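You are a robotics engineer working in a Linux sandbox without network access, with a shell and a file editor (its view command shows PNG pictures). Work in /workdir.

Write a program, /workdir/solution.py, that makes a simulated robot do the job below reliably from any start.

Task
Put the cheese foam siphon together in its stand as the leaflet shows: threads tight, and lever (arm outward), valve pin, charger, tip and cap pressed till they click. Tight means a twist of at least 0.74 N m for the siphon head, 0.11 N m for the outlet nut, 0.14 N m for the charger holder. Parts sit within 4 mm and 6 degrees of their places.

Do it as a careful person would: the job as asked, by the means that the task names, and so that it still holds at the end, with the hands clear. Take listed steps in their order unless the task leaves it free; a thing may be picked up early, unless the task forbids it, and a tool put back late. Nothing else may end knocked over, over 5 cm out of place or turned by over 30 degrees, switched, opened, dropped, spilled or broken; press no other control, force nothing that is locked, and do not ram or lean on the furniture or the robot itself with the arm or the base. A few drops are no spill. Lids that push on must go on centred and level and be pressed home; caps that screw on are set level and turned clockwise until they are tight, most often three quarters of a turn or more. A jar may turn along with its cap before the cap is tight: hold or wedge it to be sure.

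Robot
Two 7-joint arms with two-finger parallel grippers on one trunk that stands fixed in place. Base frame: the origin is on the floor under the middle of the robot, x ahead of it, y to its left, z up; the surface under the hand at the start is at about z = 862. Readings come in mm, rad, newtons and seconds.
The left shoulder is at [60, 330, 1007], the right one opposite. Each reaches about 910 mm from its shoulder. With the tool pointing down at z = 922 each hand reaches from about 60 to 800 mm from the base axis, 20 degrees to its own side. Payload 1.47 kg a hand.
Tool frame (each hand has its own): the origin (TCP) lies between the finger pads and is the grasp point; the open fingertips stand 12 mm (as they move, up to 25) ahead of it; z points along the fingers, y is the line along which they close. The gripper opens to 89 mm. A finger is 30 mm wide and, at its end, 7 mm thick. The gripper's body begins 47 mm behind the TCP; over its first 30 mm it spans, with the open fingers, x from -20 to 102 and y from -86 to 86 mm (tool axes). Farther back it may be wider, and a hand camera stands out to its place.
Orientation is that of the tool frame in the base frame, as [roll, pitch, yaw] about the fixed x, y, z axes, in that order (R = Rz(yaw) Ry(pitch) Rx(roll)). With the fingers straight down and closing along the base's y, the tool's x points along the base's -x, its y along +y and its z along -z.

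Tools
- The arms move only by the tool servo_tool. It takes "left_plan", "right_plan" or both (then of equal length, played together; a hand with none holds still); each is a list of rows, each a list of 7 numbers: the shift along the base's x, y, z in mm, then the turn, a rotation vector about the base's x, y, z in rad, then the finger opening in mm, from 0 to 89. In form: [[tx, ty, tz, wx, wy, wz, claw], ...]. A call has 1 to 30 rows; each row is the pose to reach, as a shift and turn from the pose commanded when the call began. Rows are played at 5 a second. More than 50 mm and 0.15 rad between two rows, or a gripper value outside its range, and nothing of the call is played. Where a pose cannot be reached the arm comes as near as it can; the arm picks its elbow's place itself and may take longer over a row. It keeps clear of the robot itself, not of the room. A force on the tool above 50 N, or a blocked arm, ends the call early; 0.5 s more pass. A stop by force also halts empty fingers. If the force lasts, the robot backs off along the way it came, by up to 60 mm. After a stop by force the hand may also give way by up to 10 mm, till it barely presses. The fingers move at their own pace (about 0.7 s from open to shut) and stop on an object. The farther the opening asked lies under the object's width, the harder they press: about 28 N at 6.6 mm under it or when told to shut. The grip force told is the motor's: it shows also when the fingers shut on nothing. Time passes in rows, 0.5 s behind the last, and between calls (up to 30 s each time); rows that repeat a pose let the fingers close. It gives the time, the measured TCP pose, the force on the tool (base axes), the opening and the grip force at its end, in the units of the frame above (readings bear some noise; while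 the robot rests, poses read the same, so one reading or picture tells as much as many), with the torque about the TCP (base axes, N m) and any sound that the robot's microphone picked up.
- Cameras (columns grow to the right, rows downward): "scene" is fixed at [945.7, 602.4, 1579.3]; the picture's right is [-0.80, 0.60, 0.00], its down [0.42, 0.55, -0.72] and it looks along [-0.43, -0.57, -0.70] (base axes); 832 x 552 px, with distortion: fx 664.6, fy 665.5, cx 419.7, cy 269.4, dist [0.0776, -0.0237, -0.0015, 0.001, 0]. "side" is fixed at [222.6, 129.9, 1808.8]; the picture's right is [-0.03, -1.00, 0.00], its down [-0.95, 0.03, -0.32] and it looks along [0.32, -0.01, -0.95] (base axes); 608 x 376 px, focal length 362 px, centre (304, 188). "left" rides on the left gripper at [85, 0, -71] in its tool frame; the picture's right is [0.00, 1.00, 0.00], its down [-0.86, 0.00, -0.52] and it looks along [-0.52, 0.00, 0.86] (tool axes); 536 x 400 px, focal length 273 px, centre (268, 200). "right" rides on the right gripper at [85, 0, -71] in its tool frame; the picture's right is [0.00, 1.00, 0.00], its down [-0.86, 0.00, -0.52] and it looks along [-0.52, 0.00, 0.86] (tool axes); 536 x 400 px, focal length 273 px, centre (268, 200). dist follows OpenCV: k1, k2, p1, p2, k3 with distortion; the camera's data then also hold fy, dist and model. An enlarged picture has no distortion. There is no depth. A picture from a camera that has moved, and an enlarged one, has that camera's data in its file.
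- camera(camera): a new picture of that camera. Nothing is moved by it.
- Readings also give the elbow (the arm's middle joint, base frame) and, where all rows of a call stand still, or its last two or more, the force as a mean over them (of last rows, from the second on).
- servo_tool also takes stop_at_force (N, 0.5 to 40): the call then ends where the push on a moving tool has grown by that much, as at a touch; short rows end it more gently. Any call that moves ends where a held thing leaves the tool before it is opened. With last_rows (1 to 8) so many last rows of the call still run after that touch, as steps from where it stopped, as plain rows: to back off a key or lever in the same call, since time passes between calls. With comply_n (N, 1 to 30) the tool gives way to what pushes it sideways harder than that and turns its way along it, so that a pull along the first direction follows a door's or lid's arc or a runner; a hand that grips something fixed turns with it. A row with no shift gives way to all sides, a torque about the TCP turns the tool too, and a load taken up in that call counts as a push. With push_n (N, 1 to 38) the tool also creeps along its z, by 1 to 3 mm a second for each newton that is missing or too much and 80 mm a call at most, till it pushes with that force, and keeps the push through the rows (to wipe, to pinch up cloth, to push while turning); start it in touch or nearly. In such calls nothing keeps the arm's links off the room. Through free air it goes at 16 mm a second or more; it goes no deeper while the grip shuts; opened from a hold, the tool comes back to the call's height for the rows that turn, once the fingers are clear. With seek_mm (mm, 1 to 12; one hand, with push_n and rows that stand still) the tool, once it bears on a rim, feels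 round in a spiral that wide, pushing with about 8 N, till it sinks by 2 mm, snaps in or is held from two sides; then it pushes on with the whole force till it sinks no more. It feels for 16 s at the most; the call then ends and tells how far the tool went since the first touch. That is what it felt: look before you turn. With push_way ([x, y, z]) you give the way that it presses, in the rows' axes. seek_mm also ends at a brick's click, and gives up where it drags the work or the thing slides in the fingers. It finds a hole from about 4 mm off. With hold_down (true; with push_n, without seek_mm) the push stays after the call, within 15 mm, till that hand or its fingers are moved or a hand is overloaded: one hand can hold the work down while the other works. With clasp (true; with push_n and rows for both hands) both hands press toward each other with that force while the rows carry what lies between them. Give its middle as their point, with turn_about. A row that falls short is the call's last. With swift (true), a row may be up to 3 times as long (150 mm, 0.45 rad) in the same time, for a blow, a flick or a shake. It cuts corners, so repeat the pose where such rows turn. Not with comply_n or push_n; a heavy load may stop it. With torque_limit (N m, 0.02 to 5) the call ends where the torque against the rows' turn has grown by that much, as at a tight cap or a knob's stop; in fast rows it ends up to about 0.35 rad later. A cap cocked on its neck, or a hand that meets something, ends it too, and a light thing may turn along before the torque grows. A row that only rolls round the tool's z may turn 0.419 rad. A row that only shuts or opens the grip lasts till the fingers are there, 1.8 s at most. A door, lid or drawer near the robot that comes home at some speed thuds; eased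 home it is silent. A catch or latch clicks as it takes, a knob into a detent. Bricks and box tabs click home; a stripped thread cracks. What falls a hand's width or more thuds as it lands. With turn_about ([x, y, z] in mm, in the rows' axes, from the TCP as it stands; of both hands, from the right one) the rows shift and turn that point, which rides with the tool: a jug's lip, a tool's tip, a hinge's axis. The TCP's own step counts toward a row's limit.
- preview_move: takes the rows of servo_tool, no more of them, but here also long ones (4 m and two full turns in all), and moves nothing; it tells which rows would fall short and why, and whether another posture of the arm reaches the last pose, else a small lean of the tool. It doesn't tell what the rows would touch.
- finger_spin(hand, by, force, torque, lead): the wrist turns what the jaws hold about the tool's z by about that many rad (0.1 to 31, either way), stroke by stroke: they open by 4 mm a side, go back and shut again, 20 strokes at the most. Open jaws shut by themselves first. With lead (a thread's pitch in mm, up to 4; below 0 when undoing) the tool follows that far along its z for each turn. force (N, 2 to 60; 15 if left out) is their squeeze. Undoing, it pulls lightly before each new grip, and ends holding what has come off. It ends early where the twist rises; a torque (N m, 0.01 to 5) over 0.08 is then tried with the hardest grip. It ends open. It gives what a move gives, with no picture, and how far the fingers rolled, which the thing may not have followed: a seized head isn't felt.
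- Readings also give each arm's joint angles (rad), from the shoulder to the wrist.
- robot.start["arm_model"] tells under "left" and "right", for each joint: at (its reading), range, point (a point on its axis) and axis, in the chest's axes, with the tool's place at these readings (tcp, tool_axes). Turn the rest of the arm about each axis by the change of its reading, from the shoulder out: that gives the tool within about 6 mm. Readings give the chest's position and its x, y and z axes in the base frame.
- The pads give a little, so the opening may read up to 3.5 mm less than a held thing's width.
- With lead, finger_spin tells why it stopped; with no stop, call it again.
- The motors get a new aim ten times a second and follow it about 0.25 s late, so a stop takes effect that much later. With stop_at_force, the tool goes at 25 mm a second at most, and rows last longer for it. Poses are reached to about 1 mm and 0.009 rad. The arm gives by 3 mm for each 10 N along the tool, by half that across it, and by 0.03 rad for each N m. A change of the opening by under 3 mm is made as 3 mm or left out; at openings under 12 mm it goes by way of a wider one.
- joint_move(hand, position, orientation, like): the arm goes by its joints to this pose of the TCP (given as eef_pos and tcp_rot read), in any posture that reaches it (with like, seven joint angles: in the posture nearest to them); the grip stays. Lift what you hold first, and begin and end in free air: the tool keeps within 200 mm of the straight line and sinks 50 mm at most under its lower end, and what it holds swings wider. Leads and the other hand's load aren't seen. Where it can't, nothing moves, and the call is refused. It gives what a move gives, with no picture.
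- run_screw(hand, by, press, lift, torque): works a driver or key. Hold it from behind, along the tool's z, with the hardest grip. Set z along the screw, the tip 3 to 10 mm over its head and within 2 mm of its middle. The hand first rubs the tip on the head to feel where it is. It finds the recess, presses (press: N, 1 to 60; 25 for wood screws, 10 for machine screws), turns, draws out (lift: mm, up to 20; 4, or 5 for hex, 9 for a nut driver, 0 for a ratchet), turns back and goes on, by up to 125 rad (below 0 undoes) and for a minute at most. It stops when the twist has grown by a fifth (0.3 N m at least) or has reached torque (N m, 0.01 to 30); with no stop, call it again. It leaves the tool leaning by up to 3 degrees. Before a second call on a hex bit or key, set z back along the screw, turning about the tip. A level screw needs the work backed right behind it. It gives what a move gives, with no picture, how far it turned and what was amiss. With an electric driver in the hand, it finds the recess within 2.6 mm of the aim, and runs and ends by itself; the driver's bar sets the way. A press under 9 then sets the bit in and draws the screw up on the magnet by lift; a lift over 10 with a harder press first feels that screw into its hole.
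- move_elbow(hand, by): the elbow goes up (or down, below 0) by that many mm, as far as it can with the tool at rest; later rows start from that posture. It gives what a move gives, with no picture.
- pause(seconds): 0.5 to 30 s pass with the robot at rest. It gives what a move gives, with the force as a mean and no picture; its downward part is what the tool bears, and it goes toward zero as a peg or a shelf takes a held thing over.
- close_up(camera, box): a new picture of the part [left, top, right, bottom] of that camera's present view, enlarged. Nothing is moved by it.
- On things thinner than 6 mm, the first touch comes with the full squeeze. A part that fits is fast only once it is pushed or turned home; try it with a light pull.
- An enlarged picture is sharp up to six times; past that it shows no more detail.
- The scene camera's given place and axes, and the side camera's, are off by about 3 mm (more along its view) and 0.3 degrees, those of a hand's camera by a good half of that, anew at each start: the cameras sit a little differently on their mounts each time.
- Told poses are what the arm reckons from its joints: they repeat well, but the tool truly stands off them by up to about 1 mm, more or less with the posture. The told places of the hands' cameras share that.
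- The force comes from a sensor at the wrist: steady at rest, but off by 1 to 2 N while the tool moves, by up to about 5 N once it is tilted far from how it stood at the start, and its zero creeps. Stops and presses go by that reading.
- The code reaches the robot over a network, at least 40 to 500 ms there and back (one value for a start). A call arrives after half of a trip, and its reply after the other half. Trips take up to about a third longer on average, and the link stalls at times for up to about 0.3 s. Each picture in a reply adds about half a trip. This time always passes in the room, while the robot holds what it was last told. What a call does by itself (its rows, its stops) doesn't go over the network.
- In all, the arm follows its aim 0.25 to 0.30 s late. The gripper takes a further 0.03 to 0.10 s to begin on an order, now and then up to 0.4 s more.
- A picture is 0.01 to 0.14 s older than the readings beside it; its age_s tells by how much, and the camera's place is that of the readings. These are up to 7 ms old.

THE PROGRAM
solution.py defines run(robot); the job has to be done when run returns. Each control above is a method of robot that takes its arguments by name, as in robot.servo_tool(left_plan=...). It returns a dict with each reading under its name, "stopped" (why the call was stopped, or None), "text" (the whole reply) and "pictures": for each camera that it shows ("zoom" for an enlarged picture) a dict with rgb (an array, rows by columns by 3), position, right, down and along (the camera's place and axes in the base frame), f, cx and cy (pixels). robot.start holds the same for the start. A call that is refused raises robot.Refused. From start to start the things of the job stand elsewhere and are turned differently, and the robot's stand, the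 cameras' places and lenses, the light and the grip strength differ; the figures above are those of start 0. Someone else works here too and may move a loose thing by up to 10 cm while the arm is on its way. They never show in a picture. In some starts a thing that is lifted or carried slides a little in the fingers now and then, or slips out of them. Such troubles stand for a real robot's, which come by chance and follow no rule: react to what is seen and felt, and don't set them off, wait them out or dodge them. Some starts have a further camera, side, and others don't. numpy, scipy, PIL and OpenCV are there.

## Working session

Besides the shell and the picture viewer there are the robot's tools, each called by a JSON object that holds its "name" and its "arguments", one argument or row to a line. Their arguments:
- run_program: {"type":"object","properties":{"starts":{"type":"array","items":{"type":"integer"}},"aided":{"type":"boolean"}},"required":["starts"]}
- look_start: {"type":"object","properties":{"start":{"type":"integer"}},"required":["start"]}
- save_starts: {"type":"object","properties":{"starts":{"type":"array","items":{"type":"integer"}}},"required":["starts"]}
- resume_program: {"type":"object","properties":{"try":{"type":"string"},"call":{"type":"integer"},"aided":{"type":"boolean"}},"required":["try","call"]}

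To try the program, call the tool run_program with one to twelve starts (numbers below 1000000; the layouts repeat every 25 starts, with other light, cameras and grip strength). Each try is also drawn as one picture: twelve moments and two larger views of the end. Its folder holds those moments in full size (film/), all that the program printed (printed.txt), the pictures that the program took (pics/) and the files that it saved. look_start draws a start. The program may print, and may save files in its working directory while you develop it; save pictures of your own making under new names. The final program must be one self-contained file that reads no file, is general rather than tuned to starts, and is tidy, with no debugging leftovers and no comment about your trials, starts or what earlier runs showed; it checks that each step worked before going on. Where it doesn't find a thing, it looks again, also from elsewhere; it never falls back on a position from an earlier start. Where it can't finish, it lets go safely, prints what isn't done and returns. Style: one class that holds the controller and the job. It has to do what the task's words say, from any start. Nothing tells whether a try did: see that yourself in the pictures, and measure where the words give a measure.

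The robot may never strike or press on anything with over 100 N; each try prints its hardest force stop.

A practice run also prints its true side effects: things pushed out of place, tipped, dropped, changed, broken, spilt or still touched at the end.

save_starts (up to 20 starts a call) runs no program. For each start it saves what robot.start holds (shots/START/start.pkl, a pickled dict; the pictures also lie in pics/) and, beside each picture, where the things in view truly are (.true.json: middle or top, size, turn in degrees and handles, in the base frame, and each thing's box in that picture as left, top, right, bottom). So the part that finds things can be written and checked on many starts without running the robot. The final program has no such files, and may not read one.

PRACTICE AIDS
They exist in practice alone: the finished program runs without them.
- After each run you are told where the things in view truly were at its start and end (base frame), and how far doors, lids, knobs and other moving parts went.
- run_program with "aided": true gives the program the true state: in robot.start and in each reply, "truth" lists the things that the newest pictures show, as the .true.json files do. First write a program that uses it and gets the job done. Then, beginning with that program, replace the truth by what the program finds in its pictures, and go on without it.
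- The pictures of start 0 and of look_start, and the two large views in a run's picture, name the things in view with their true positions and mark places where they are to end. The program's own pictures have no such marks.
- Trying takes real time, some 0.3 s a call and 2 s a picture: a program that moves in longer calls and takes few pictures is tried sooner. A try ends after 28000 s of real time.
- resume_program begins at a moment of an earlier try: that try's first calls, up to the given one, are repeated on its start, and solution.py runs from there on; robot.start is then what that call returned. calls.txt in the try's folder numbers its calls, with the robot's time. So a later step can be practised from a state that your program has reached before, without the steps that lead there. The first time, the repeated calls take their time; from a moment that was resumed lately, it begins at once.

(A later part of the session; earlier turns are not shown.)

View /workdir/runs/066_start284/film.png

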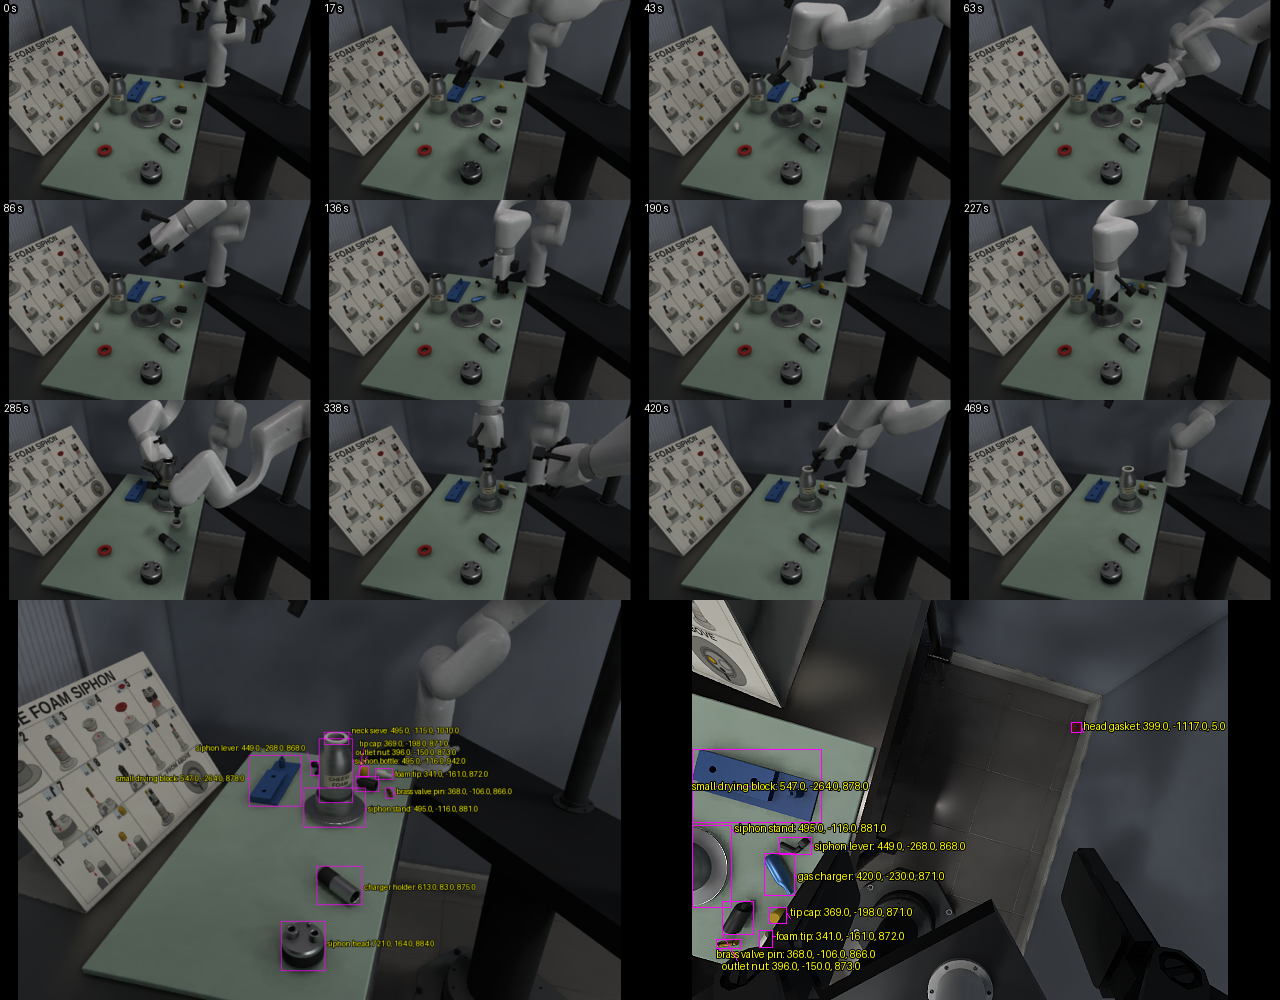

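```bash
cd /workdir && cat src/0_head.py
```

```text
"""Puts the cheese foam siphon together in its stand.

Units are mm, rad and newtons. A pose is a 4 x 4 matrix, in the base frame unless said otherwise.
A part's own frame has its origin in the middle of its foot, with z up as it sits in the siphon.
"""
import heapq
import itertools
import operator
import re

import cv2
import numpy as np
from scipy.spatial.distance import cdist
from scipy.spatial.transform import Rotation

X, Y, Z = np.eye(3)
HANDS = ("left", "right")
OTHER = {"left": "right", "right": "left"}
WORTH, SCORE = operator.itemgetter("worth"), operator.itemgetter("score")

# The arm's links with all joints at zero; the left arm counts every other joint the other way round.
UPPER_ARM = np.array([52.5, 0, 293.0])
FOREARM = np.array([-77.5, 0, 342.5])
WRIST = np.array([-76.0, 0, 246.8])
JOINT_SIGNS = {"left": np.array([-1, 1, -1, 1, -1, 1, -1]), "right": np.ones(7)}
JOINT_SPARE = np.array([(0.1, -0.1), (0.1, -0.1), (0.1, -0.1), (0.9, -0.3), (0.1, -0.1), (0.6, -0.4), (0.1, -0.1)])

MAT_Z = 862.0
TABLE_Z = 850.0
MAT_HALF = np.array([187.5, 330.0])
LEAFLET_LEAN = 0.52
STAND_RADIUS = 60
FINGER_WIDTH = 30

# Turned shapes: (radius, height, colour of the face that begins there), from the foot's middle outward.
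PROFILES = {
    "stand": [(0, 0, "steel"), (59.7, 0, "steel"), (59.7, 7.1, "steel"), (58.6, 8.9, "steel"), (36.6, 8.9, "steel"),
              (36.6, 38, "steel"), (33.6, 38, "steel"), (32.2, 36.4, "steel"), (32.2, 9.5, "steel"), (0, 9.5, None)],
    "bottle": [(0, 0, None), (25, 0, None), (30.85, 4.8, "mirror"), (30.85, 112.4, None), (21.85, 128.3, None),
               (21.85, 145.2, "steel"), (18.75, 145.2, "hollow"), (18.75, 20, "steel"), (0, 20, None)],
    "sieve": [(0, 0, None), (15, 0, "white"), (17.6, 3, "white"), (17.6, 14, "white"), (21.5, 14, "white"),
              (21.5, 18, "white"), (15, 18, "steel"), (15, 3.1, "steel"), (0, 3.1, None)],
    "gasket": [(10.4, 0, "red"), (13, 0, "red"), (14.5, 1.5, "red"), (14.5, 6, "red"), (21.4, 6, "red"),
               (21.4, 10, "red"), (10.4, 10, "red"), (10.4, 0, None)],
    "head": [(0, 15, "steel"), (22.5, 15, "steel"), (22.5, 0, "steel"), (28.8, 0, "steel"), (29.05, 4.2, "black"),
             (29.05, 23.9, "steel"), (28.95, 28.9, "steel"), (26.93, 32, "steel"), (0, 32, None)],
    "outlet": [(0, 0, None), (7.95, 0, "steel"), (7.95, 11.4, "steel"), (7.45, 11.9, "steel"), (5.3, 11.9, "steel"),
               (4.5, 11.2, "steel"), (4.5, 0, "steel"), (0, 0, None)],
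    "inlet": [(0, 0, None), (9.85, 0, "steel"), (9.85, 11.4, "steel"), (9.27, 11.9, "steel"), (5.6, 11.9, "steel"),
              (4.8, 11.2, "steel"), (4.8, 0, "steel"), (0, 0, None)],
    "peg": [(0, 0, None), (3, 0, "steel"), (3, 6, "steel"), (2, 7, "steel"), (0, 7, None)],
    "lever": [(0, 8, "black"), (3.9, 8, "black"), (3.9, 0, "black"), (7, 0, "black"), (7, 9.1, "black"),
              (6, 10.1, "black"), (0, 10.1, None)],
    "stub": [(0, 0, "black"), (4, 0, "black"), (4, 6.5, None)],
    "bend": [(4, 0, "black"), (4, 3, None)],
    "arm": [(0, 0, "black"), (4, 0, "black"), (4, 19, None)],
    "pin": [(0, 0, "brass"), (2.8, 0, "brass"), (3.85, 1, "brass"), (3.85, 4, None), (3.85, 5.9, "brass"),
            (3.85, 24.1, None), (3.85, 26, "brass"), (3.85, 29, "brass"), (2.8, 30, "brass"), (0, 30, None)],
    "nut": [(0, 33, "black"), (8.9, 33, "black"), (8.9, 0, "black"), (11.6, 0, "black"), (11.6, 34.1, "black"),
            (10.6, 36, "black"), (4.8, 36, "black"), (4.8, 43, "black"), (3.8, 44, "black"), (0, 44, None)],
    "charger": [(0, 0, "blue"), (3.1, 0, "blue"), (4.1, 0.9, "blue"), (4.1, 12.7, "blue"), (7.8, 20, "blue"),
                (8.9, 25, "blue"), (8.9, 56.8, "blue"), (6.8, 62.9, "blue"), (0, 65.2, None)],
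    "holder": [(0, 70, "black"), (11.5, 70, "black"), (11.5, 0, "steel"), (13.5, 0, "steel"),
               (13.5, 44.1, "black"), (13.8, 72, "steel"), (13.3, 74.3, "steel"), (11, 77, "steel"), (0, 77, None)],
    "tip": [(0, 8, None), (5.3, 8, None), (5.3, 0.8, None), (6.1, 0, "white"), (9.5, 0, "white"), (9.5, 16, "white"),
            (6, 22, "white"), (5, 31, "white"), (4, 33, "white"), (0, 33, None)],
    "cap": [(0, 10, None), (5.8, 10, None), (5.8, 0, "yellow"), (9, 0, "yellow"), (9, 15, "yellow"),
            (7, 18, "yellow"), (0, 18, None)],
    "siphon": [(0, 0, None), (60, 0, None), (60, 9, None), (31, 9, None), (31, 250, None), (0, 250, None)],
    "post": [(0, 0, None), (7.5, 0, "blue"), (7.5, 19, "blue"), (3, 19, "blue"), (3, 27, "blue"), (0, 27, None)],
}
OUTLET = np.array([-17.0, 0, 32])
INLET = np.array([15.0, 0, 32])
PEG = np.array([-3.0, -21, 32])
ARM_END = np.array([28.1, 0, -18.1])
ARM_SLANT = -0.335
OFF_THE_ARM = np.array([5.3, 0, -15.1])

# Things that are more than one turned shape: (profile, where its foot is, its turn about y).
COMPOUNDS = {
    "head": [("head", (0, 0, 0), 0), ("outlet", OUTLET, 0), ("inlet", INLET, 0), ("peg", PEG, 0)],
    "bosses": [("outlet", OUTLET, 0), ("inlet", INLET, 0), ("peg", PEG, 0)],
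    "lever": [("lever", (0, 0, 0), 0), ("stub", (8.5, 0, 6), 1.66), ("bend", (20.2, 0, 3.2), -0.96),
              ("arm", ARM_END, ARM_SLANT)],
    "tower": [("stand", (0, 0, 0), 0), ("bottle", (0, 0, 8), 0)],
    "block": [("post", (60, 6, 4), 0)],
    "leaflet": [],
}
# Square shapes: (lowest corner, highest corner, colour).
BOXES = {
    "block": [((-85, -29, 0), (85, 29, 4), "blue"), ((-85, -16, 4), (25, 28, 14), "blue")],
    "leaflet": [((0, -210, 1), (3, 210, 305), "paper")],
}
# Colours against the mat's, as logarithms of lightness, green and warmth: (usual value, usual spread).
SHADES = np.float32([(1 / 3, 1 / 3, 1 / 3), (-0.5, 1, -0.5), (1, 0, -1)])
COLOURS = {
    "steel": ((-0.5, -0.10, 0.0), (2.0, 0.06, 0.2)), "white": ((0.3, -0.09, 0.04), (1.0, 0.055, 0.15)),
    "black": ((-1.6, -0.07, -0.02), (1.0, 0.075, 0.25)), "red": ((-0.7, -0.56, 1.08), (1.5, 0.35, 0.7)),
    "brass": ((-0.8, 0.28, 1.05), (1.5, 0.35, 0.75)), "yellow": ((-0.4, 0.38, 1.4), (1.5, 0.45, 0.9)),
    "blue": ((-0.7, -0.08, -0.8), (1.5, 0.25, 0.5)), "paper": ((0.2, -0.07, 0.08), (1.2, 0.1, 0.25)),
    "mirror": ((-0.5, -0.10, 0.0), (2.0, 0.07, 0.2)), "hollow": ((-1.4, -0.06, 0.0), (1.1, 0.1, 0.25)),
}
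# The edges of these things show less clearly than those of the others.
FAINT = ("stand", "tower", "bottle", "head", "pin", "nut", "holder", "block", "leaflet")
# Where a camera looks over the mat from: (along the mat's x, to the hand's own side, height).
OVERLOOKS = ((0, 165, 380), (110, 230, 320), (-100, 230, 320), (110, 0, 320), (-100, 0, 320))
SURE, LIKELY, POSSIBLE = 0.8, 0.64, 0.44
SHOWN = 0.25
FACETS = 48
STANDING = ("stand", "bottle", "sieve", "gasket", "head", "cap", "block", "tower")
REVERSIBLE = ("sieve", "gasket")
PARTS = ("stand", "bottle", "sieve", "gasket", "head", "lever", "pin", "nut", "charger", "holder", "tip", "cap")
SEARCH_ORDER = ("stand", "block", "bottle", "head", "sieve", "gasket", "holder", "charger", "cap", "pin", "nut", "tip",
                "lever")

# Where a part is taken: (height of the spot on its axis, width there, how far the fingertips reach past the spot,
# how far the spot may lie off the pads' middle, the height that has to stay bare to set the part in).
# With no bare height, the lying part is taken by its two ends, only to be laid elsewhere.
# The second handle of a reversible part serves when it is upside down.
HANDLES = {
    "stand": [(26, 73.4, 11, 4, 10)], "bottle": [(85, 61.7, 12, 6, 45), (138, 43.7, 7, 7, 45)],
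    "sieve": [(16, 43, 5, 9, 0), (12, 43, 8, 12, 99)], "gasket": [(8, 43, 5, 9, -8), (4, 43, 8, 12, 99)],
    "head": [(16, 58, 11, 4, -2)],
    "lever": [(5, 8, 4, 10, -99), (14, 8, 4, 7, 99), (5, 10.1, 6, 7, None), (23.3, 46.7, 5, 5, None),
              (5, 10.1, 4, 7, None), (5, 10.1, 4, 7, None)],
    "pin": [(22, 7.7, 4, 8, 13.3), (15, 30, 4, 7, None)], "nut": [(26, 23.2, 8, 7, 13.5), (22, 44, 8, 7, None)],
    "charger": [(46, 17.8, 8, 7, 22), (28, 17.8, 8, 7, 22), (32.6, 65.2, 8, 7, None)],
    "holder": [(56, 27.4, 9, 7, 40), (28, 27.4, 9, 7, 40), (38.5, 77, 9, 7, None)],
    "tip": [(10.5, 19, 7, 7, 1.2), (16.5, 33, 7, 7, None)], "cap": [(10, 18, 6, 7, -4)],
}
# The axes of the lever's handles (arm twice, ring, end to end, the ring's two sides): (foot, turn about y).
LEVER_AXES = [(ARM_END, ARM_SLANT), (ARM_END, ARM_SLANT), ((0, 0, 0), 0), ((31.9, 0, -16.8), -0.983),
              ((0, 6, 0), 0), ((0, -6, 0), 0)]
WIDTHS = {name: handles[0][1] for name, handles in HANDLES.items()}
# Where a part goes: (the part that bears it, its place and turn on that, how deep the two engage).
SEATS = {
    "bottle": ("stand", 8 * Z, 0, 30), "sieve": ("bottle", 131 * Z, 0, 14), "gasket": ("sieve", 12 * Z, 0, 6),
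    "head": ("bottle", 133 * Z, 0, 19), "lever": ("head", PEG, -np.pi / 2, 7), "pin": ("head", OUTLET, 0, 12),
    "nut": ("head", OUTLET, 0, 30), "charger": ("head", INLET, 0, 12), "holder": ("head", INLET, 0, 65),
    "tip": ("nut", 36 * Z, 0, 8), "cap": ("tip", 23 * Z, 0, 10),
}
SQUASHED = {"gasket": 28}
# Parts that are let go over their seat: (the height aimed at, the height from which they drop in).
LEFT_AT = {"sieve": (3.5, 10), "gasket": (3.5, 6.3)}
CLICKING = ("lever", "pin", "charger", "tip", "cap")
EASY_REACH = 520
EASY_PICK = 6.0
STROKE = -3.6
CROWN = {"head": 14, "nut": 20, "holder": 54}
TIGHT = {"head": 0.74, "nut": 0.11, "holder": 0.14}


def unit(v):
    return v / (np.linalg.norm(v, axis=-1, keepdims=True) + 1e-12)


def dot(a, b):
    return np.sum(a * b, axis=-1)


def size(v):
    return np.linalg.norm(v, axis=-1)


def heading(azimuth, elevation=0.0):
    azimuth, elevation = np.broadcast_arrays(azimuth, elevation)
    return np.stack([np.cos(azimuth) * np.cos(elevation), np.sin(azimuth) * np.cos(elevation), np.sin(elevation)], -1)


def bearing(v):
    return np.arctan2(v[..., 1], v[..., 0])


def wrap(angle):
    return (angle + np.pi) % (2 * np.pi) - np.pi


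def circle(count):
    return np.arange(count) * 2 * np.pi / count


def grid(*axes):
    return [a.ravel() for a in np.meshgrid(*axes, indexing="ij")]


def evenly(weights, count):
    """Indices of so many samples, spread by their weights."""
    shares = np.sort(np.arange(count) * 0.618034 % 1)
    return np.searchsorted(np.cumsum(weights), shares * weights.sum())[:count * (len(weights) > 0)]


def shift(*v):
    """The pose(s) of a plain shift, given as one vector or as x, y and z."""
    v = np.asarray(v[0]) if len(v) == 1 else np.stack(np.broadcast_arrays(*v), -1)
    pose = np.tile(np.eye(4), v.shape[:-1] + (1, 1))
    pose[..., :3, 3] = v
    return pose


def turn(axis, angle=1.0):
    """The pose(s) of a plain turn by the rotation vector axis * angle."""
    vector = np.asarray(angle, float)[..., None] * axis
    pose = np.tile(np.eye(4), vector.shape[:-1] + (1, 1))
    pose[..., :3, :3] = Rotation.from_rotvec(vector.reshape(-1, 3)).as_matrix().reshape(vector.shape + (3,))
    return pose


def inverse(pose):
    return np.linalg.inv(pose)


def place(pose):
    return pose[..., :3, 3]


def axis(pose, i=2):
    return pose[..., :3, i]


def carry(pose, points):
    """Points given in the pose's frame, in the frame around it."""
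    return points @ np.swapaxes(pose[..., :3, :3], -1, -2) + (place(pose)[..., None, :] if np.ndim(points) > 1
                                                             else place(pose))


def twist(start, end):
    """The rotation vector that turns one pose's axes into another's."""
    return Rotation.from_matrix((end @ inverse(start))[:3, :3]).as_rotvec()


def angles(pose):
    """Roll, pitch and yaw of a pose."""
    yaw = bearing(axis(pose, 0))
    rest = turn(Z, -yaw) @ pose
    return [float(np.arctan2(-rest[1, 2], rest[1, 1])), float(np.arctan2(-rest[2, 0], rest[0, 0])), float(yaw)]


def tip_ahead(opening):
    """How far the fingertips stand ahead of the TCP at this opening."""
    return np.sqrt(55.0 ** 2 - (opening / 2 - 9) ** 2) - 30.0


def lifted(tool):
    """The tool's pose once it has lifted what it has gripped."""
    return shift(60 * unit(2 * Z - axis(tool))) @ tool


def upside_down(name, within):
    """Whether a part with this pose in the tool frame is gripped from its foot."""
    return name in REVERSIBLE and within[2, 2] > 0.8


def merit(sighting):
    return sighting["worth"] - sighting["doubt"]


def hand_boxes(opening):
    """Boxes round the half of the hand on the tool's +y side, as (lowest corner, highest corner)."""
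    y, z = opening / 2, tip_ahead(opening)
    return np.array([
        [(-15.5, y, z - 38), (15.5, y + 6.5, z)], [(-8.5, y, z - 45), (8.5, y + 13, z - 11.5)],
        [(-14, y + 1, z - 52), (14, y + 22, z - 38)], [(-14, y + 2, z - 75), (14, y + 38, z - 52)],
        [(-12, 0, -98), (12, y + 46, -48)], [(-26, 0, -82), (26, 57, -44)], [(-42, 0, -165), (42, 62, -78)],
        [(-62, 0, -124), (-35, 22, -74)], [(67, 0, -106), (114, 17, -55)], [(38, 0, -135), (85, 10, -80)]])


def box_distance(points, boxes):
    """Signed distance of each point (rows) to each box (columns)."""
    gap = np.maximum(boxes[:, 0] - points[:, None], points[:, None] - boxes[:, 1])
    return size(np.maximum(gap, 0)) + np.minimum(gap.max(-1), 0)


def box_corners(boxes):
    return np.array([corner for box in boxes for corner in itertools.product(*zip(box[0], box[1]))], float)


def boxes_cut(points, eye, boxes):
    """Whether the line from each point to the eye passes through one of the boxes."""
    way = (eye - points + 1e-9)[:, None, None]
    reach = (boxes - points[:, None, None]) / way
    enter, leave = reach.min(2).max(-1), reach.max(2).min(-1)
    return (np.maximum(enter, 0.002) < np.minimum(leave, 1)).any(1)


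def profile_cut(points, eye, profile):
    """Whether the line from each point to the eye passes through a face of the turned shape."""
    corners = np.array([corner[:2] for corner in profile], float)
    sides = np.diff(corners, axis=0)
    outward, upward = (unit(sides)[:, ::-1] * (1, -1)).T
    start, way = points[:, None], unit(eye - points)[:, None]
    level = outward * corners[:-1, 0] + upward * (corners[:-1, 1] - start[..., 2])
    a = outward ** 2 * dot(way[..., :2], way[..., :2]) - (upward * way[..., 2]) ** 2 + 1e-12
    b = outward ** 2 * dot(start[..., :2], way[..., :2]) + upward * way[..., 2] * level
    c = outward ** 2 * dot(start[..., :2], start[..., :2]) - level ** 2
    far = (np.multiply.outer((1, -1), np.sqrt(np.maximum(b ** 2 - a * c, 0))) - b) / a
    hits = start + far[..., None] * way
    off = np.stack([size(hits[..., :2]), hits[..., 2]], -1) - corners[:-1]
    on_face = size(off - np.clip(dot(off, sides) / dot(sides, sides), 0, 1)[..., None] * sides) < 0.01
    return (on_face & (far > 0)).any((0, 2))


def displaced(pose, middle, change):
    """The pose after a shift (first three numbers) and a turn (last three) about a point of its own."""
    pivot = carry(pose, middle)
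    return shift(pivot + change[:3]) @ turn(change[3:]) @ shift(-pivot) @ pose
```

```bash
cd /workdir && cat dev/seq.py; ls runs/066_start284/pics | awk -F_ '$1>=160 && $1<=240' | grep png | tr '\n' ' '
```

```text
import glob,json,numpy as np,os,sys
r,a,b=sys.argv[1],int(sys.argv[2]),int(sys.argv[3])
fs=iter(sorted(glob.glob('/workdir/runs/%s/pics/*_zoom.json'%r),key=lambda f:int(os.path.basename(f).split('_')[0]))); out=[]; last=None
for l in open('/workdir/runs/%s/calls.txt'%r):
    c=l.split(); n=int(c[0]); f=next(fs,None) if c[3]=='close_up' else None
    if not a<=n<=b: continue
    if f:
        j=json.load(open(f)); p=np.array(j['position'])
        d=np.array(j['along'])+np.array(j['right'])*(268-j['cx'])/j['f']+np.array(j['down'])*(200-j['cy'])/j['f']; q=p+d*(870-p[2])/d[2]
        if last is None or abs(p-last).max()>1: out.append('\n#%d %ds cam(%d,%d,%d)'%(n,float(c[1]),*p))
        last=p; out.append('.' if j['f']<560 else ' p%s>(%d,%d) '%(os.path.basename(f).split('_')[0],*q[:2]))
    else: out.append({'servo_tool':'S','joint_move':'J'}.get(c[3],c[3])+('!' if len(c)>4 else ''))
print(''.join(out))
162_zoom.png 168_zoom.png 174_zoom.png 185_zoom.png 191_zoom.png 199_zoom.png 208_zoom.png 212_zoom.png 218_zoom.png 229_zoom.png 232_zoom.png 235_zoom.png 
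```

```bash
cd /workdir && cat src/6_take.py
```

```text
    # ------------------------------------------------------------------ taking and setting down

    def grips(self, name, pose):
        """The ways to take a thing at this pose: tool poses, widths, costs, and kinds (below 0: can't set it in)."""
        found = []
        pitch, side, share, spin = grid(np.arange(-11, 13), np.arange(-2, 3), (1, 0.6), circle(36))
        lean, base = pitch * np.pi / 12, min(self.bottom(name, pose), MAT_Z)
        for handle, (height, width, deepest, aside, bare) in enumerate(HANDLES[name]):
            foot, slant = LEVER_AXES[handle] if name == "lever" else (0 * Z, 0)
            shaft = pose @ shift(foot) @ turn(Y, slant) @ shift(height * Z)
            upright = shaft[2, 2]
            if bare is None:
                shaft = shaft @ turn(Z, bearing(shaft[2])) @ turn(X, np.pi / 2)
            level = 0 if abs(shaft[2, 2]) > 0.95 else bearing(shaft[2])
            offset = np.choose(side + 2, (-12.5, -aside, 0, aside, 12.5))
            frames = shaft @ turn(Z, level + spin) @ turn(Y, lean) @ turn(X, np.pi) @ shift(offset, 0, 0)
            corners = carry(frames, np.array([(x, y * (width / 2 + 9), 0) for x in (-15.5, 15.5) for y in (-1, 1)]))
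            ground = np.maximum(self.floor(corners), self.block_top(corners, -1)).clip(base)
            room = (corners[..., 2] - ground - 0.7).min(-1) / np.maximum(-frames[:, 2, 2], 0.01)
            depth = np.minimum(room, deepest) * share
            tools = frames @ shift(0, 0, depth - tip_ahead(width))
            lowest = height - depth * np.cos(lean) - offset * np.sin(lean) - 16 * abs(np.sin(lean))
            cost = 2 * (1 - depth / deepest) + 0.15 * abs(side) ** 3 + np.maximum(2.5 - depth, 0)
            usable = (depth > 1.2) & (frames[:, 2, 2] < 0.01)
            setting = ((bare is not None and lowest >= bare) & (abs(side) < 2) & (depth > 0.35 * deepest)
                       & (abs(pitch) < 8))
            if bare is None:
                usable &= (abs(upright) < 0.5) & (abs(np.cos(spin)) > 0.85) & (abs(pitch) < 8)
                cost += 2 + 3 * abs(np.sin(spin))
            elif name == "bottle":
                usable &= lowest > 124 if handle else abs(pitch) > 3
                cost += handle * (1 + 9 * (upright < 0.5))
            elif name == "lever":
                setting &= (side * pitch > 0) & (abs(pitch) > 4) & (abs(np.sin(2 * (level + spin))) < 0.6)
                cost += 0.5 * np.minimum(abs(abs(pitch) - 6), 3) + (side * pitch <= 0)
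            elif name in STANDING:
                cost += 1.5 * abs(lean) * max(upright, 0)
            if name in REVERSIBLE:
                usable &= (abs(pitch) > 9) == handle
            if name == "lever" and usable.any():
                usable[usable] = self.hand_clearance(tools[usable], width + 3, self.balls_at(name, pose)) > 0
            for failed in self.misses:
                cost += 3 * (size(place(tools - failed)) < 8) * (np.sum((tools * failed)[:, :3, :3], (1, 2)) > 2.8)
            found.append((tools, width + 0 * cost, np.where(usable, cost, np.inf),
                          np.where(setting, 1, -1) * (120 * handle + 5 * (pitch + 11) + side + 3)))
        return [np.concatenate(column) for column in zip(*found)]

    def seat(self, name):
        parent, spot, angle, _ = SEATS[name]
        return self.poses[parent] @ shift(spot) @ turn(Z, angle)

    def ways_in(self, name, within):
        """Routes that bring a part, held so, down onto its seat and leave it, and the options to rate them with."""
        seat = self.seat(name)
        pivot = shift(place(self.poses["head"] if name == "lever" else seat))
        spins = pivot @ turn(Z, circle(24)) @ inverse(pivot) @ self.seated(name, seat)
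        lowest = shift(OFF_THE_ARM * (name == "lever")) @ inverse(within)
        routes = spins[:, None] @ [shift(0, 0, SEATS[name][3] + 40) @ inverse(within), lowest, lowest @ shift(-45 * Z)]
        beneath = [other for other in self.built if size(place(self.poses[other] - seat)[:2]) < 5]
        return routes, {"opening": WIDTHS[name] + 8, "room": 0.5, "ignore": (name, SEATS[name][0], *beneath),
                        "grasp": (name, WIDTHS[name], 0)}

    def gaps(self, spots, name, pose):
        """How far each spot (rows) is from each ball (columns) of a thing, seen from above, and the balls' heights."""
        balls = self.balls_at(name, pose)
        return size(spots[:, None, :2] - balls[:, :2]) - balls[:, 3], balls[:, 2] - MAT_Z

    def spans(self, spots):
        """How far the spots are from the nearer and from the farther shoulder."""
        return np.sort([size((spots - self.shoulder[hand])[:, :2]) for hand in HANDS], 0)

    def free_spots(self, name):
        """A few roomy spots for a thing within easy reach, and their costs."""
        reach = min(self.extent(name)[1], 45)
        spots = self.mat_spots(15, -55)
        things = [thing for thing in {**self.poses, "siphon": shift(self.site)}.items() if thing[0] != name]
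        things += [("stand", shift(point)) for point in self.lane[1::2]]
        gaps, heights = (np.hstack(column) for column in zip(*(self.gaps(spots, *thing) for thing in things)))
        near, far = self.spans(spots)
        costs = (4 * np.exp((reach - gaps) / (15 + 0.4 * np.minimum(heights, 140))).max(1)
                 + 20 * (gaps.min(1) < reach + 8)
                 + (np.maximum(far - 600, 0) + abs(np.clip(near, 330, 520) - near)) / 80)
        chosen = []
        for i in np.argsort(costs):
            if len(chosen) < 5 and all(size(spots[i] - spots[chosen]) > 55):
                chosen.append(i)
        return spots[chosen], costs[chosen]

    def ways_down(self, name, within):
        """Routes that lay a thing, held so, on a free spot of the mat, and the options to rate them with."""
        spots, costs = self.free_spots(name)
        sides = within if name == "lever" else within @ turn(Z, bearing(within[1]) + np.array([0.5, -0.5]) * np.pi)
        rests = self.rests(name, True)[-1:] if upside_down(name, within) else self.rests(name)[::24]
        level = np.array(rests) @ inverse(sides)
        lying, tilts = list(level), [0, 0]
        for tool in level[level[:, 2, 2] > -0.5]:       # too flat for the hand: the thing is left to topple
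            tilts.append(np.arccos(max(-tool[2, 2], -1)) - 0.9)
            tool = displaced(tool, carry(within, self.extent(name)[0]),
                             np.r_[0, 0, 0, tilts[-1] * unit(np.cross(Z, axis(tool) + 0.001 * axis(tool, 0)))])
            lying.append(shift(-self.bottom(name, tool @ within) * Z) @ tool)
        spot, spin, way = grid(range(len(spots)), circle(12), range(len(lying)))
        tools = shift(spots[spot]) @ turn(Z, spin) @ np.array(lying)[way]
        return shift(0, 0, (50, 0)) @ tools[:, None], {
            "costs": costs[spot] + 6 * np.array(tilts)[way] + 3 * (way > 1), "opening": WIDTHS[name] + 11, "room": 2,
            "ignore": (name,)}

    def plan_pick(self, name, onward):
        """The best way to take a loose thing, counting the onward routes: (cost, hand, grip, gap to the fingers)."""
        pose = self.poses[name]
        tools, widths, costs, kinds = self.grips(name, pose)
        allowed = np.isfinite(costs) & ((kinds > 0) | (onward == self.ways_down))
        best, later = (np.inf, None, None, None), {}
        for (gap, room, extra), width, hand in itertools.product(((16, 1.5, 0), (7, 0.5, 1.5), (6, -2.5, 9)),
                                                                 np.unique(widths), HANDS):
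            chosen = np.flatnonzero(allowed & (widths == width) & (costs + extra < best[0]))
            if not len(chosen):
                continue
            routes, opening = tools[chosen, None] @ shift(0, 0, (-55, 0, -20, 0)), min(width + gap, 89)
            routes[:, 1] = lifted(routes[:, 1])
            for cost, i, _ in self.foresee(hand, routes, {name} - {"lever"}, costs=costs[chosen] + extra,
                                           opening=opening, room=room, grasp=(name, width)):
                if cost > best[0]:
                    break
                key = hand, kinds[chosen[i]]
                if key not in later:
                    ways, options = onward(name, inverse(tools[chosen[i]]) @ pose)
                    later[key] = self.effort(hand, ways, **options)
                if cost + later[key] < best[0]:
                    best = cost + later[key], hand, chosen[i], gap
        return best

    def close_in(self, hand, goal, claw, width):
        """Ease the open hand to the goal and close the fingers so far; tells whether they grip a thing that wide."""
        for back, pace in ((25, 5), (3, 5), (0, 1.5)):
            if self.slide(hand, goal @ shift(0, 0, -back), pace=pace, stop_at_force=6)["stopped"]:
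                break
        if size(place(self.tool(hand) - goal)) < 3:
            self.nudge(hand, claw=claw)
        return abs(self.opening(hand) + 1 - width) <= 3 and self.state[hand + "_grasp_force"] >= 1

    def take_up(self, hand, name):
        """Note that the hand has gripped a part."""
        self.held[hand] = name, inverse(self.tool(hand)) @ self.poses.pop(name)
        self.gripped[hand] = self.opening(hand)

    def pick(self, name, hand, index, gap):
        """Take a loose part by the planned grip; tells whether the hand has it."""
        tools, widths, _, _ = self.grips(name, self.poses[name])
        goal, width = tools[index], widths[index]
        self.park(OTHER[hand])
        if (not self.set_jaws(hand, min(width + gap, 89))
                or self.reach(hand, (goal @ shift(0, 0, (-55, 0)))[None], ignore=(name,), room=-6) is None):
            self.misses.append(goal)
            return False
        shaded = any(size(self.middle(name) - spot) < 5 for spot in self.unclear)
        if not self.look_again(hand, name, self.poses[name]) and not shaded:
            self.unclear.append(self.middle(name))
            self.lost[name] = self.poses.pop(name)
            return False
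        tools, _, costs, _ = self.grips(name, self.poses[name])
        if size(place(tools[index] - goal)) > 12 or size(twist(goal, tools[index])) > 0.35 or costs[index] > 99:
            return False
        goal = tools[index]
        claw = SQUASHED.get(name, 0)
        if claw and upside_down(name, inverse(goal) @ self.poses[name]):
            claw = FINGER_WIDTH + 2         # leaves room for the other hand's fingers
        if not self.close_in(hand, goal, claw, claw or width):
            self.misses.append(goal)
            self.nudge(hand, claw=width + gap)
            self.nudge(hand, -55 * axis(goal))
            self.lost[name] = self.poses.pop(name)
            return False
        self.take_up(hand, name)
        self.nudge(hand, 14 * Z if name == "stand" else place(lifted(goal) - goal), pace=10)
        return self.holds(hand)

    def holds(self, hand):
        """Whether the hand still has its part as it took it; one that has slipped is set free and forgotten."""
        if self.held[hand] and (self.opening(hand) < self.gripped[hand] - 4 or self.state[hand + "_grasp_force"] < 1):
            (name, within), self.held[hand] = self.held[hand], None
            print(f"The {name} has slipped from the fingers.")
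            pose = self.tool(hand) @ within
            self.lost[name] = shift((MAT_Z - self.bottom(name, pose)) * Z) @ pose
            self.nudge(hand, claw=self.gripped[hand] + 8)
            self.nudge(hand, -45 * axis(self.tool(hand)), pace=15)
        return bool(self.held[hand])

    def let_go(self, hand, back=45, slip=(0, 0, 0)):
        """Stop pushing, open the fingers a little, slip them off that way if one is given, and draw the hand back."""
        if size(place(self.tool(hand)) - self.aimed[hand]) > 2:
            self.nudge(hand, place(self.tool(hand)) - self.aimed[hand], pace=4)
        tool, width = self.tool(hand), self.opening(hand)
        if self.held[hand]:
            name, within = self.held[hand]
            self.poses[name], self.held[hand], width = tool @ within, None, max(width, WIDTHS[name])
        if np.any(slip):
            self.nudge(hand, claw=width + 6)
            self.nudge(hand, slip, pace=4, stop_at_force=4)
        self.nudge(hand, claw=width + 11)
        self.nudge(hand, -back * axis(tool), pace=15)

    def put_down(self, hand):
        """Lay what the hand holds on a free spot, turned so that it is easy to take again; tells whether it did."""
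        name, within = self.held[hand]
        routes, options = self.ways_down(name, within)
        self.park(OTHER[hand])
        if name == PARTS[len(self.built)]:
            costs = np.full(len(routes), np.inf)
            for _, index, _ in list({plan[1]: plan for plan in self.rank(hand, routes, **options)}.values())[:16]:
                self.poses[name] = routes[index, -1] @ within
                costs[index] = min(self.plan_pick(name, self.ways_in)[0], 50)
                del self.poses[name]
                if costs[index] < EASY_PICK / 2:
                    break
            options["costs"] = costs
        index = self.reach(hand, routes, **options)
        if index is None:
            return False
        self.slide(hand, shift(8 * Z) @ routes[index, -1], pace=5, stop_at_force=4)
        self.slide(hand, shift(-3 * Z) @ routes[index, -1], pace=1.5, stop_at_force=3)
        self.let_go(hand)
        self.poses[name] = routes[index, -1] @ within
        toppling = min(size(rest[2, :3] - self.poses[name][2, :3]) for rest in self.rests(name)) > 0.1
        if toppling and name in (*STANDING, "lever"):
            self.hunt([name])
        return True

    def turn_over(self, giver):
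        """Pass a part that is held upside down to the other hand, high over the mat; returns the hand that has it."""
        (name, within), taker = self.held[giver], OTHER[giver]
        height, width, deepest, _, _ = HANDLES[name][0]
        crosswise = within @ shift(height * Z) @ turn(Z, bearing(within[1]))
        grips = crosswise @ turn(Z, circle(2)) @ turn(X, np.pi) @ shift(0, 0, 0.6 * deepest - tip_ahead(width))
        routes = grips[:, None] @ shift(0, 0, (-55, 0))
        spots, across = self.mat_spots(60, -115), np.sign(self.shoulder[taker][1]) * np.pi / 2
        spot, rise, spin, roll = grid(range(len(spots)), (130, 230), (-0.5, 0, 0.5), circle(4))
        tools = shift(spots[spot] + np.outer(rise, Z)) @ turn(Z, across + spin) @ turn(Y, np.pi / 2) @ turn(Z, roll)
        tools, efforts = tools @ inverse(crosswise), np.full(len(tools), np.inf)
        takings = np.concatenate(tools[:, None, None] @ routes)
        for effort, index, _ in self.foresee(taker, takings, opening=width + 20, keep=len(takings))[::-1]:
            efforts[index // 2] = effort
        if not self.set_jaws(taker, width + 20) or self.reach(giver, tools, efforts + rise / 200) is None:
            return giver
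        index = self.reach(taker, self.tool(giver) @ routes, room=-50)
        if index is None:
            return giver
        if not self.close_in(taker, self.tool(giver) @ grips[index], self.claw[giver], self.gripped[giver] + 1):
            self.nudge(taker, claw=width + 20)
            self.nudge(taker, -55 * axis(self.tool(taker)))
            return giver
        self.let_go(giver)
        self.nudge(taker, claw=SQUASHED.get(name, 0))
        self.take_up(taker, name)
        return taker

    def relay(self, name):
        """Move a loose thing to a free spot, and set it right side up; tells whether it did."""
        for _ in range(6):
            if any(self.held.values()) or not self.locate(name):
                return False
            _, hand, index, gap = self.plan_pick(name, self.ways_down)
            if hand is None:
                return False
            if self.pick(name, hand, index, gap) and upside_down(*self.held[hand]):
                hand = self.turn_over(hand)
            if self.holds(hand) and self.put_down(hand):
                return True
        return False

    def make_room(self, name):
        """Move the nearest loose part away from a thing; tells whether it did."""
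        gaps = {other: self.gaps(self.middle(name)[None], other, self.poses[other])[0].min()
                for other in PARTS[1:] if other in self.poses and other not in (name, *self.built)}
        return any(self.relay(other) for other in sorted(gaps, key=gaps.get)
                   if gaps[other] < self.extent(name)[1] + (70 if other == "bottle" else 25))

    def fetch(self, name):
        """Get a part into a hand, by a grip that can set it in; returns the hand, or None."""
        moves = 0
        for _ in range(12):
            if any(self.held.values()) or not self.locate(name):
                return None
            cost, hand, index, gap = self.plan_pick(name, self.ways_in)
            if moves < 4 and cost > EASY_PICK * (1 + moves):
                if not self.relay(name) and hand is None and self.locate(name):
                    self.make_room(name)
                moves += 1
                continue
            if hand is None:
                return None
            if name == "lever":
                self.face(hand, inverse(self.grips(name, self.poses[name])[0][index]) @ self.poses[name])
            if self.pick(name, hand, index, gap):
                return hand
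        self.locate(name)
        return None
```

```bash
cd /workdir && cat src/7_set.py; ls src
```

```text
    # ------------------------------------------------------------------ setting parts in

    def adjust(self, sightings, priors):
        """The poses that suit all sightings at once, from priors (name: pose, spread); each view may be a bit off."""
        views = list({id(sighting["view"]) for sighting in sightings})
        count = 6 * len(priors) + 3 * len(views)
        normal, pull = np.eye(count), np.zeros(count)
        for sighting in sightings:
            name, view, seen = sighting["name"], sighting["view"], sighting["pose"]
            pose, spread = priors[name]
            points, pivot = carry(seen, sighting["points"]), self.middle(name, seen)
            levers = self.levers(view, points, sighting["normals"], pivot)
            misses = (sighting["targets"] - dot(self.project(view, points), sighting["normals"])
                      + levers @ np.r_[pivot - self.middle(name, pose), twist(pose, seen)])
            rows = np.zeros((len(points), count))
            rows[:, 6 * list(priors).index(name) + np.arange(6)] = levers @ spread
            rows[:, 6 * len(priors) + 3 * views.index(id(view)) + np.arange(3)] = 0.8 * levers[:, :3]
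            normal += rows.T * sighting["weights"] @ rows
            pull += rows.T * sighting["weights"] @ misses
        moves = np.linalg.solve(normal, pull)
        return {name: displaced(pose, self.extent(name)[0], spread @ moves[6 * i:6 * i + 6])
                for i, (name, (pose, spread)) in enumerate(priors.items())}

    def move_built(self, name, pose):
        """Note that this built part has the pose, and that the others have gone along."""
        change = pose @ inverse(self.poses[name])
        for other in self.built:
            self.poses[other] = change @ self.poses[other]

    def fit_turn(self, views, turns):
        """Find by which of these turns the bosses, with what sits on them, suit the views; tells whether they show."""
        head = self.poses.pop("head")
        group = {"bosses": head, **{name: self.poses[name] for name in self.built[5:]}}
        spread = np.diag([1.5, 1.5, 0.5, 0.002, 0.002, 0.1])
        fits = [[self.sight(view, {name: spin @ pose for name, pose in group.items()}, spread) for view in views]
                for spin in head @ turn(Z, turns) @ inverse(head)]
        best = max(max(fits, key=lambda fit: sum(map(SCORE, fit))), key=SCORE)
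        self.poses["head"] = head
        if best["score"] > 0.3:
            self.move_built("head", head @ turn(twist(head, best["pose"]) * Z))
        return best["score"] > 0.3

    def measure(self, name, pose, spread, views):
        """Fit the siphon and a part at about this pose to the views; returns the part's pose and how well both fit."""
        parent = SEATS[name][0]
        priors = {parent: (self.poses[parent], np.diag([2, 2, 1, 0.004, 0.004, 0.06 * (parent == "head")])),
                  name: (pose, spread)}
        scores = []
        for share in (1.0, 0.35, 0.0):
            built = {other: self.poses[other] for other in (parent, *self.built[-5:]) if other != name}
            self.shown_at(name, pose)
            pairs = [[self.sight(view, group, np.diag([0.6] * 3 + [0] * 3) + share * priors[first][1])
                      for first, group in ((parent, built), (name, {name: pose}))] for view in views]
            scores = [[sighting["score"] for sighting in pair] for pair in pairs]
            poses = self.adjust([sighting for pair in pairs for sighting in pair if sighting["score"] > SHOWN], priors)
            self.move_built(parent, poses[parent])
            pose = poses[name]
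        self.shown_at(name, pose)
        return pose, np.sort(scores, 0)[-2:].mean(0)

    def shown_at(self, name, pose):
        """Note the pose of a part, in a hand or not."""
        for hand, load in self.held.items():
            if load and load[0] == name:
                self.held[hand] = name, inverse(self.tool(hand)) @ pose
                return
        self.poses[name] = pose

    def observe(self, hand, name, point, radius, earlier):
        """A view of a part and its seat by this hand's camera, from another side than the earlier views; or None."""
        scene = self.scene()
        azimuth, elevation = grid(circle(18), (0.3, 0.55, 0.8))
        sides = 2.5 * sum(np.cos(azimuth - bearing(place(view["pose"]) - point)) ** 4 for view in earlier) + 0 * azimuth
        for i, eye in enumerate(point + 190 * heading(azimuth, elevation)):
            for thing in (name, SEATS[name][0]):
                points = carry(scene[thing], self.sketch(thing, scene[thing], eye)[0])
                points = points[np.argsort(size(points - point))[:30]]
                others = {other: scene[other] for other in (name, *self.built) if other != thing}
                sides[i] += 3 * np.mean(self.hand_cut(points, eye, self.stance(OTHER[hand]))
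                                        | self.hidden(points, eye, others))
            sides[i] += 0.7 * (self.mat_margin(point + (point - eye) * (point[2] - MAT_Z) / (eye[2] - point[2])) < 20)
        side, distance, roll, rise = grid(np.arange(len(sides)), (175, 235), circle(8), (0.05, 0.3))
        tools = self.aim(hand, point, azimuth[side], elevation[side], distance, roll, rise)
        self.set_jaws(hand, 89)
        if self.reach(hand, tools, sides[side] + distance / 100, room=14) is None:
            return None
        return self.shoot(hand, point, radius)

    def gather(self, hand, name, point, radius, views, count):
        """Add so many views by this hand's camera to the views."""
        for _ in range(count):
            view = self.observe(hand, name, point, radius, views)
            views = views + [view] * (view is not None)
        return views

    def offset(self, name, pose):
        """The shift and the turn that would bring a part from this pose onto its seat."""
        seat = self.seat(name)
        rotation = twist(pose, seat) if name == "lever" else np.cross(axis(pose), Z)
        return place(seat) - place(pose), rotation

    def seated(self, name, pose):
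        """A part's pose on its seat, turned about the upright as in this pose."""
        return shift(place(self.seat(name))) @ turn(Z, bearing(axis(pose, 0)))

    def steer(self, hand, off, **options):
        """Bring the held part in line with its seat, but for this shift."""
        name, within = self.held[hand]
        pose = self.tool(hand) @ within
        by, rotation = self.offset(name, pose)
        goal = displaced(pose, np.zeros(3), np.r_[by + off, rotation]) @ inverse(within)
        return self.slide(hand, goal, **options)

    def height(self, hand):
        """How far the held part is above its seat."""
        name, within = self.held[hand]
        return -self.offset(name, self.tool(hand) @ within)[0][2]

    def slips(self, hand):
        """Poses that the held part may have: as it was taken, slid down, or (the lever) rolled about its arm."""
        name, within = self.held[hand]
        pose = self.tool(hand) @ within
        sinks = np.arange(0, np.clip(self.height(hand) - SEATS[name][3], 1, 0.6 * self.extent(name)[1]), 5)
        if name != "lever":
            return shift(0, 0, -sinks) @ pose
        sink, roll = grid(sinks[:2], sorted(0.12 * np.arange(-4, 5), key=abs))
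        arm = shift(ARM_END) @ turn(Y, ARM_SLANT)
        return pose @ arm @ shift(0, 0, -sink) @ turn(Z, roll) @ inverse(arm)

    def measure_held(self, hand, views):
        """See how the held part sits in the fingers and over its seat; tells whether the siphon and the part show."""
        name, within = self.held[hand]
        narrowing = self.opening(hand) / WIDTHS[name] if name in SQUASHED else 1
        squash = inverse(within) @ np.diag([1, narrowing, 1, 1]) @ within
        axes = np.kron(np.eye(2), self.tool(hand)[:3, :3])
        spreads = [axes @ np.diag([2.5 * play, 1, 2.5 * play, 0.03, 0.1 * play, 0.03]) @ axes.T for play in (1, 3)]
        if SEATS[name][0] == "head" and views[1:]:
            self.fit_turn(views[1:], 0.22 * np.arange(-2, 3))
        starts = self.slips(hand) @ squash
        doubts = 0.05 * (np.arange(len(starts)) > 0)
        scores = [np.mean([self.sight(view, {name: start}, spreads[0])["score"] for view in views]) for start in starts]
        before, fits = self.poses, []
        for spread, i in itertools.product(spreads, np.argsort(doubts - scores)[:3]):
            self.poses = dict(before)
            pose, fit = self.measure(name, starts[i], spread, views)
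            fits.append({"worth": fit[1] - doubts[i] - 0.01 * len(fits), "fit": fit, "pose": pose, "poses": self.poses})
            if fit[1] > 0.45:
                break
        best = max(fits, key=WORTH)
        self.poses, shown = best["poses"], best["fit"] > (SHOWN, SHOWN + 0.1 * (name == "lever"))
        self.held[hand] = name, inverse(self.tool(hand)) @ best["pose"] @ inverse(squash) if shown[1] else within
        return shown

    def line_up(self, hand):
        """Bring the held part just over its seat, and see to it that it is in line; tells whether it is."""
        name, within = self.held[hand]
        depth = SEATS[name][3]
        by, rotation = self.offset(name, self.scene()[name])
        if size(by[:2]) > 12 or size(rotation) > 0.15:
            routes, options = self.ways_in(name, within)
            self.park(OTHER[hand])
            if name == "lever":
                routes, options["room"] = routes[:1], -2
            if self.reach(hand, routes, **options) is None:
                return False
        hover = 40 if name == "bottle" else 12
        if self.steer(hand, (depth + hover) * Z, pace=6, stop_at_force=5)["stopped"]:
            self.nudge(hand, 8 * Z)
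        if not self.holds(hand):
            return False
        point, radius = place(self.seat(name)) + (depth + hover - 2) * Z, max(WIDTHS[name] / 2 + hover + 6, 34)
        views = self.gather(OTHER[hand], name, point, radius, [self.shoot(hand, point, radius)], 2)
        siphon_shows, part_shows = self.measure_held(hand, views)
        if not siphon_shows:
            self.nudge(hand, 30 * Z)
            self.park(hand)
            self.find_siphon()
        elif part_shows and size(self.offset(name, self.scene()[name])[1]) < 0.15:
            self.clear_way(hand)
            return not self.steer(hand, (depth + 3) * Z, pace=4, stop_at_force=5)["stopped"] and self.holds(hand)
        return False

    def clear_way(self, hand):
        """Take the other hand away if it is near to where this one goes down with its part and draws back."""
        way = shift(0, 0, np.linspace(0, -self.height(hand), 4))[:, None] @ self.tool(hand) @ shift(0, 0, (0, -45))
        opening = WIDTHS[self.held[hand][0]] + 11
        if self.hand_clearance(np.concatenate(way), opening, self.obstacles(hand, self.poses)).min() < 8:
            self.park(OTHER[hand])

    def lower(self, hand):
        """Ease the held part into its seat, trying to each side if it meets the rim; tells whether it is in."""
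        name = self.held[hand][0]
        end, inside = LEFT_AT.get(name, (0, min(SEATS[name][3] - 2.5, 10)))
        for aside in 1.3 * np.r_[[0 * Z], heading(2 * circle(5))]:
            self.steer(hand, aside + self.height(hand) * Z, pace=1, stop_at_force=5)
            self.nudge(hand, (end - self.height(hand)) * Z, pace=1.3, stop_at_force=7 if name in CLICKING[1:] else 4)
            if not self.holds(hand):
                break
            if self.height(hand) < inside:
                return True
            self.nudge(hand, 4 * Z)
        return False

    def find_siphon(self):
        """Look for the stand anew; what is built has gone along with it."""
        name = "tower" if "bottle" in self.built else "stand"
        built = {part: self.poses.pop(part) for part in self.built}
        moved = shift(place(self.poses.pop(name) - built["stand"]) * (X + Y)) if self.hunt([name]) else np.eye(4)
        self.poses.update({part: moved @ pose for part, pose in built.items()})
        self.site = place(self.poses["stand"])

    def set_in(self, hand):
        """Set the held part into its seat and let it go; tells whether it is there, having fallen in or not."""
        name = self.held[hand][0]
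        self.clicks = 0
        for _ in range(3):
            if self.line_up(hand) and self.lower(hand):
                if name in CLICKING[1:]:
                    self.nudge(hand, -(self.height(hand) + 4) * Z, pace=1, stop_at_force=25)
                self.let_go(hand, slip=self.seat(name)[:3, :3] @ OFF_THE_ARM * (name == "lever"))
                self.poses[name] = self.seated(name, self.poses[name])
                self.built.append(name)
                return True
            self.nudge(hand, 10 * Z)
            if not self.holds(hand):
                self.nudge(hand, 30 * Z)
                return self.fell_in(name)
        self.nudge(hand, SEATS[name][3] * Z)
        self.put_down(hand)
        return False

    def sits(self, name):
        """See from two sides whether a built part is in its place; one that is gone gives None and is forgotten."""
        pose, (middle, reach) = self.poses[name], self.extent(name)
        hand = max(HANDS, key=lambda hand: size(place(self.tool(hand) - pose)))
        self.park(OTHER[hand])
        views = self.gather(hand, name, carry(pose, middle), max(reach + 12, 34), [], 2)
        spread = np.diag([1, 1, 3, 0.05, 0.05, 0.08])
        if name == "lever":
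            pose = max(pose @ turn(Z, np.arange(-9, 10) * 0.14),
                       key=lambda guess: sum(self.sight(view, {name: guess}, spread)["score"] for view in views))
        seen, fit = self.measure(name, pose, spread, views)
        by, rotation = self.offset(name, seen)
        if fit[1] < SHOWN or by[2] > 2.6:
            self.built.remove(name)
            del self.poses[name]
            return None
        self.poses[name] = self.seated(name, seen)
        return bool(size(by) < 3.5 and size(rotation) < 0.1)

    def fell_in(self, name):
        """See whether a part that is missing has fallen into its seat."""
        self.poses[name] = self.seat(name)
        self.built.append(name)
        return self.sits(name) is not None

0_head.py
1_init.py
2_plan.py
3_see.py
4_fit.py
5_find.py
6_take.py
7_set.py
8_fasten.py
9_run.py
```

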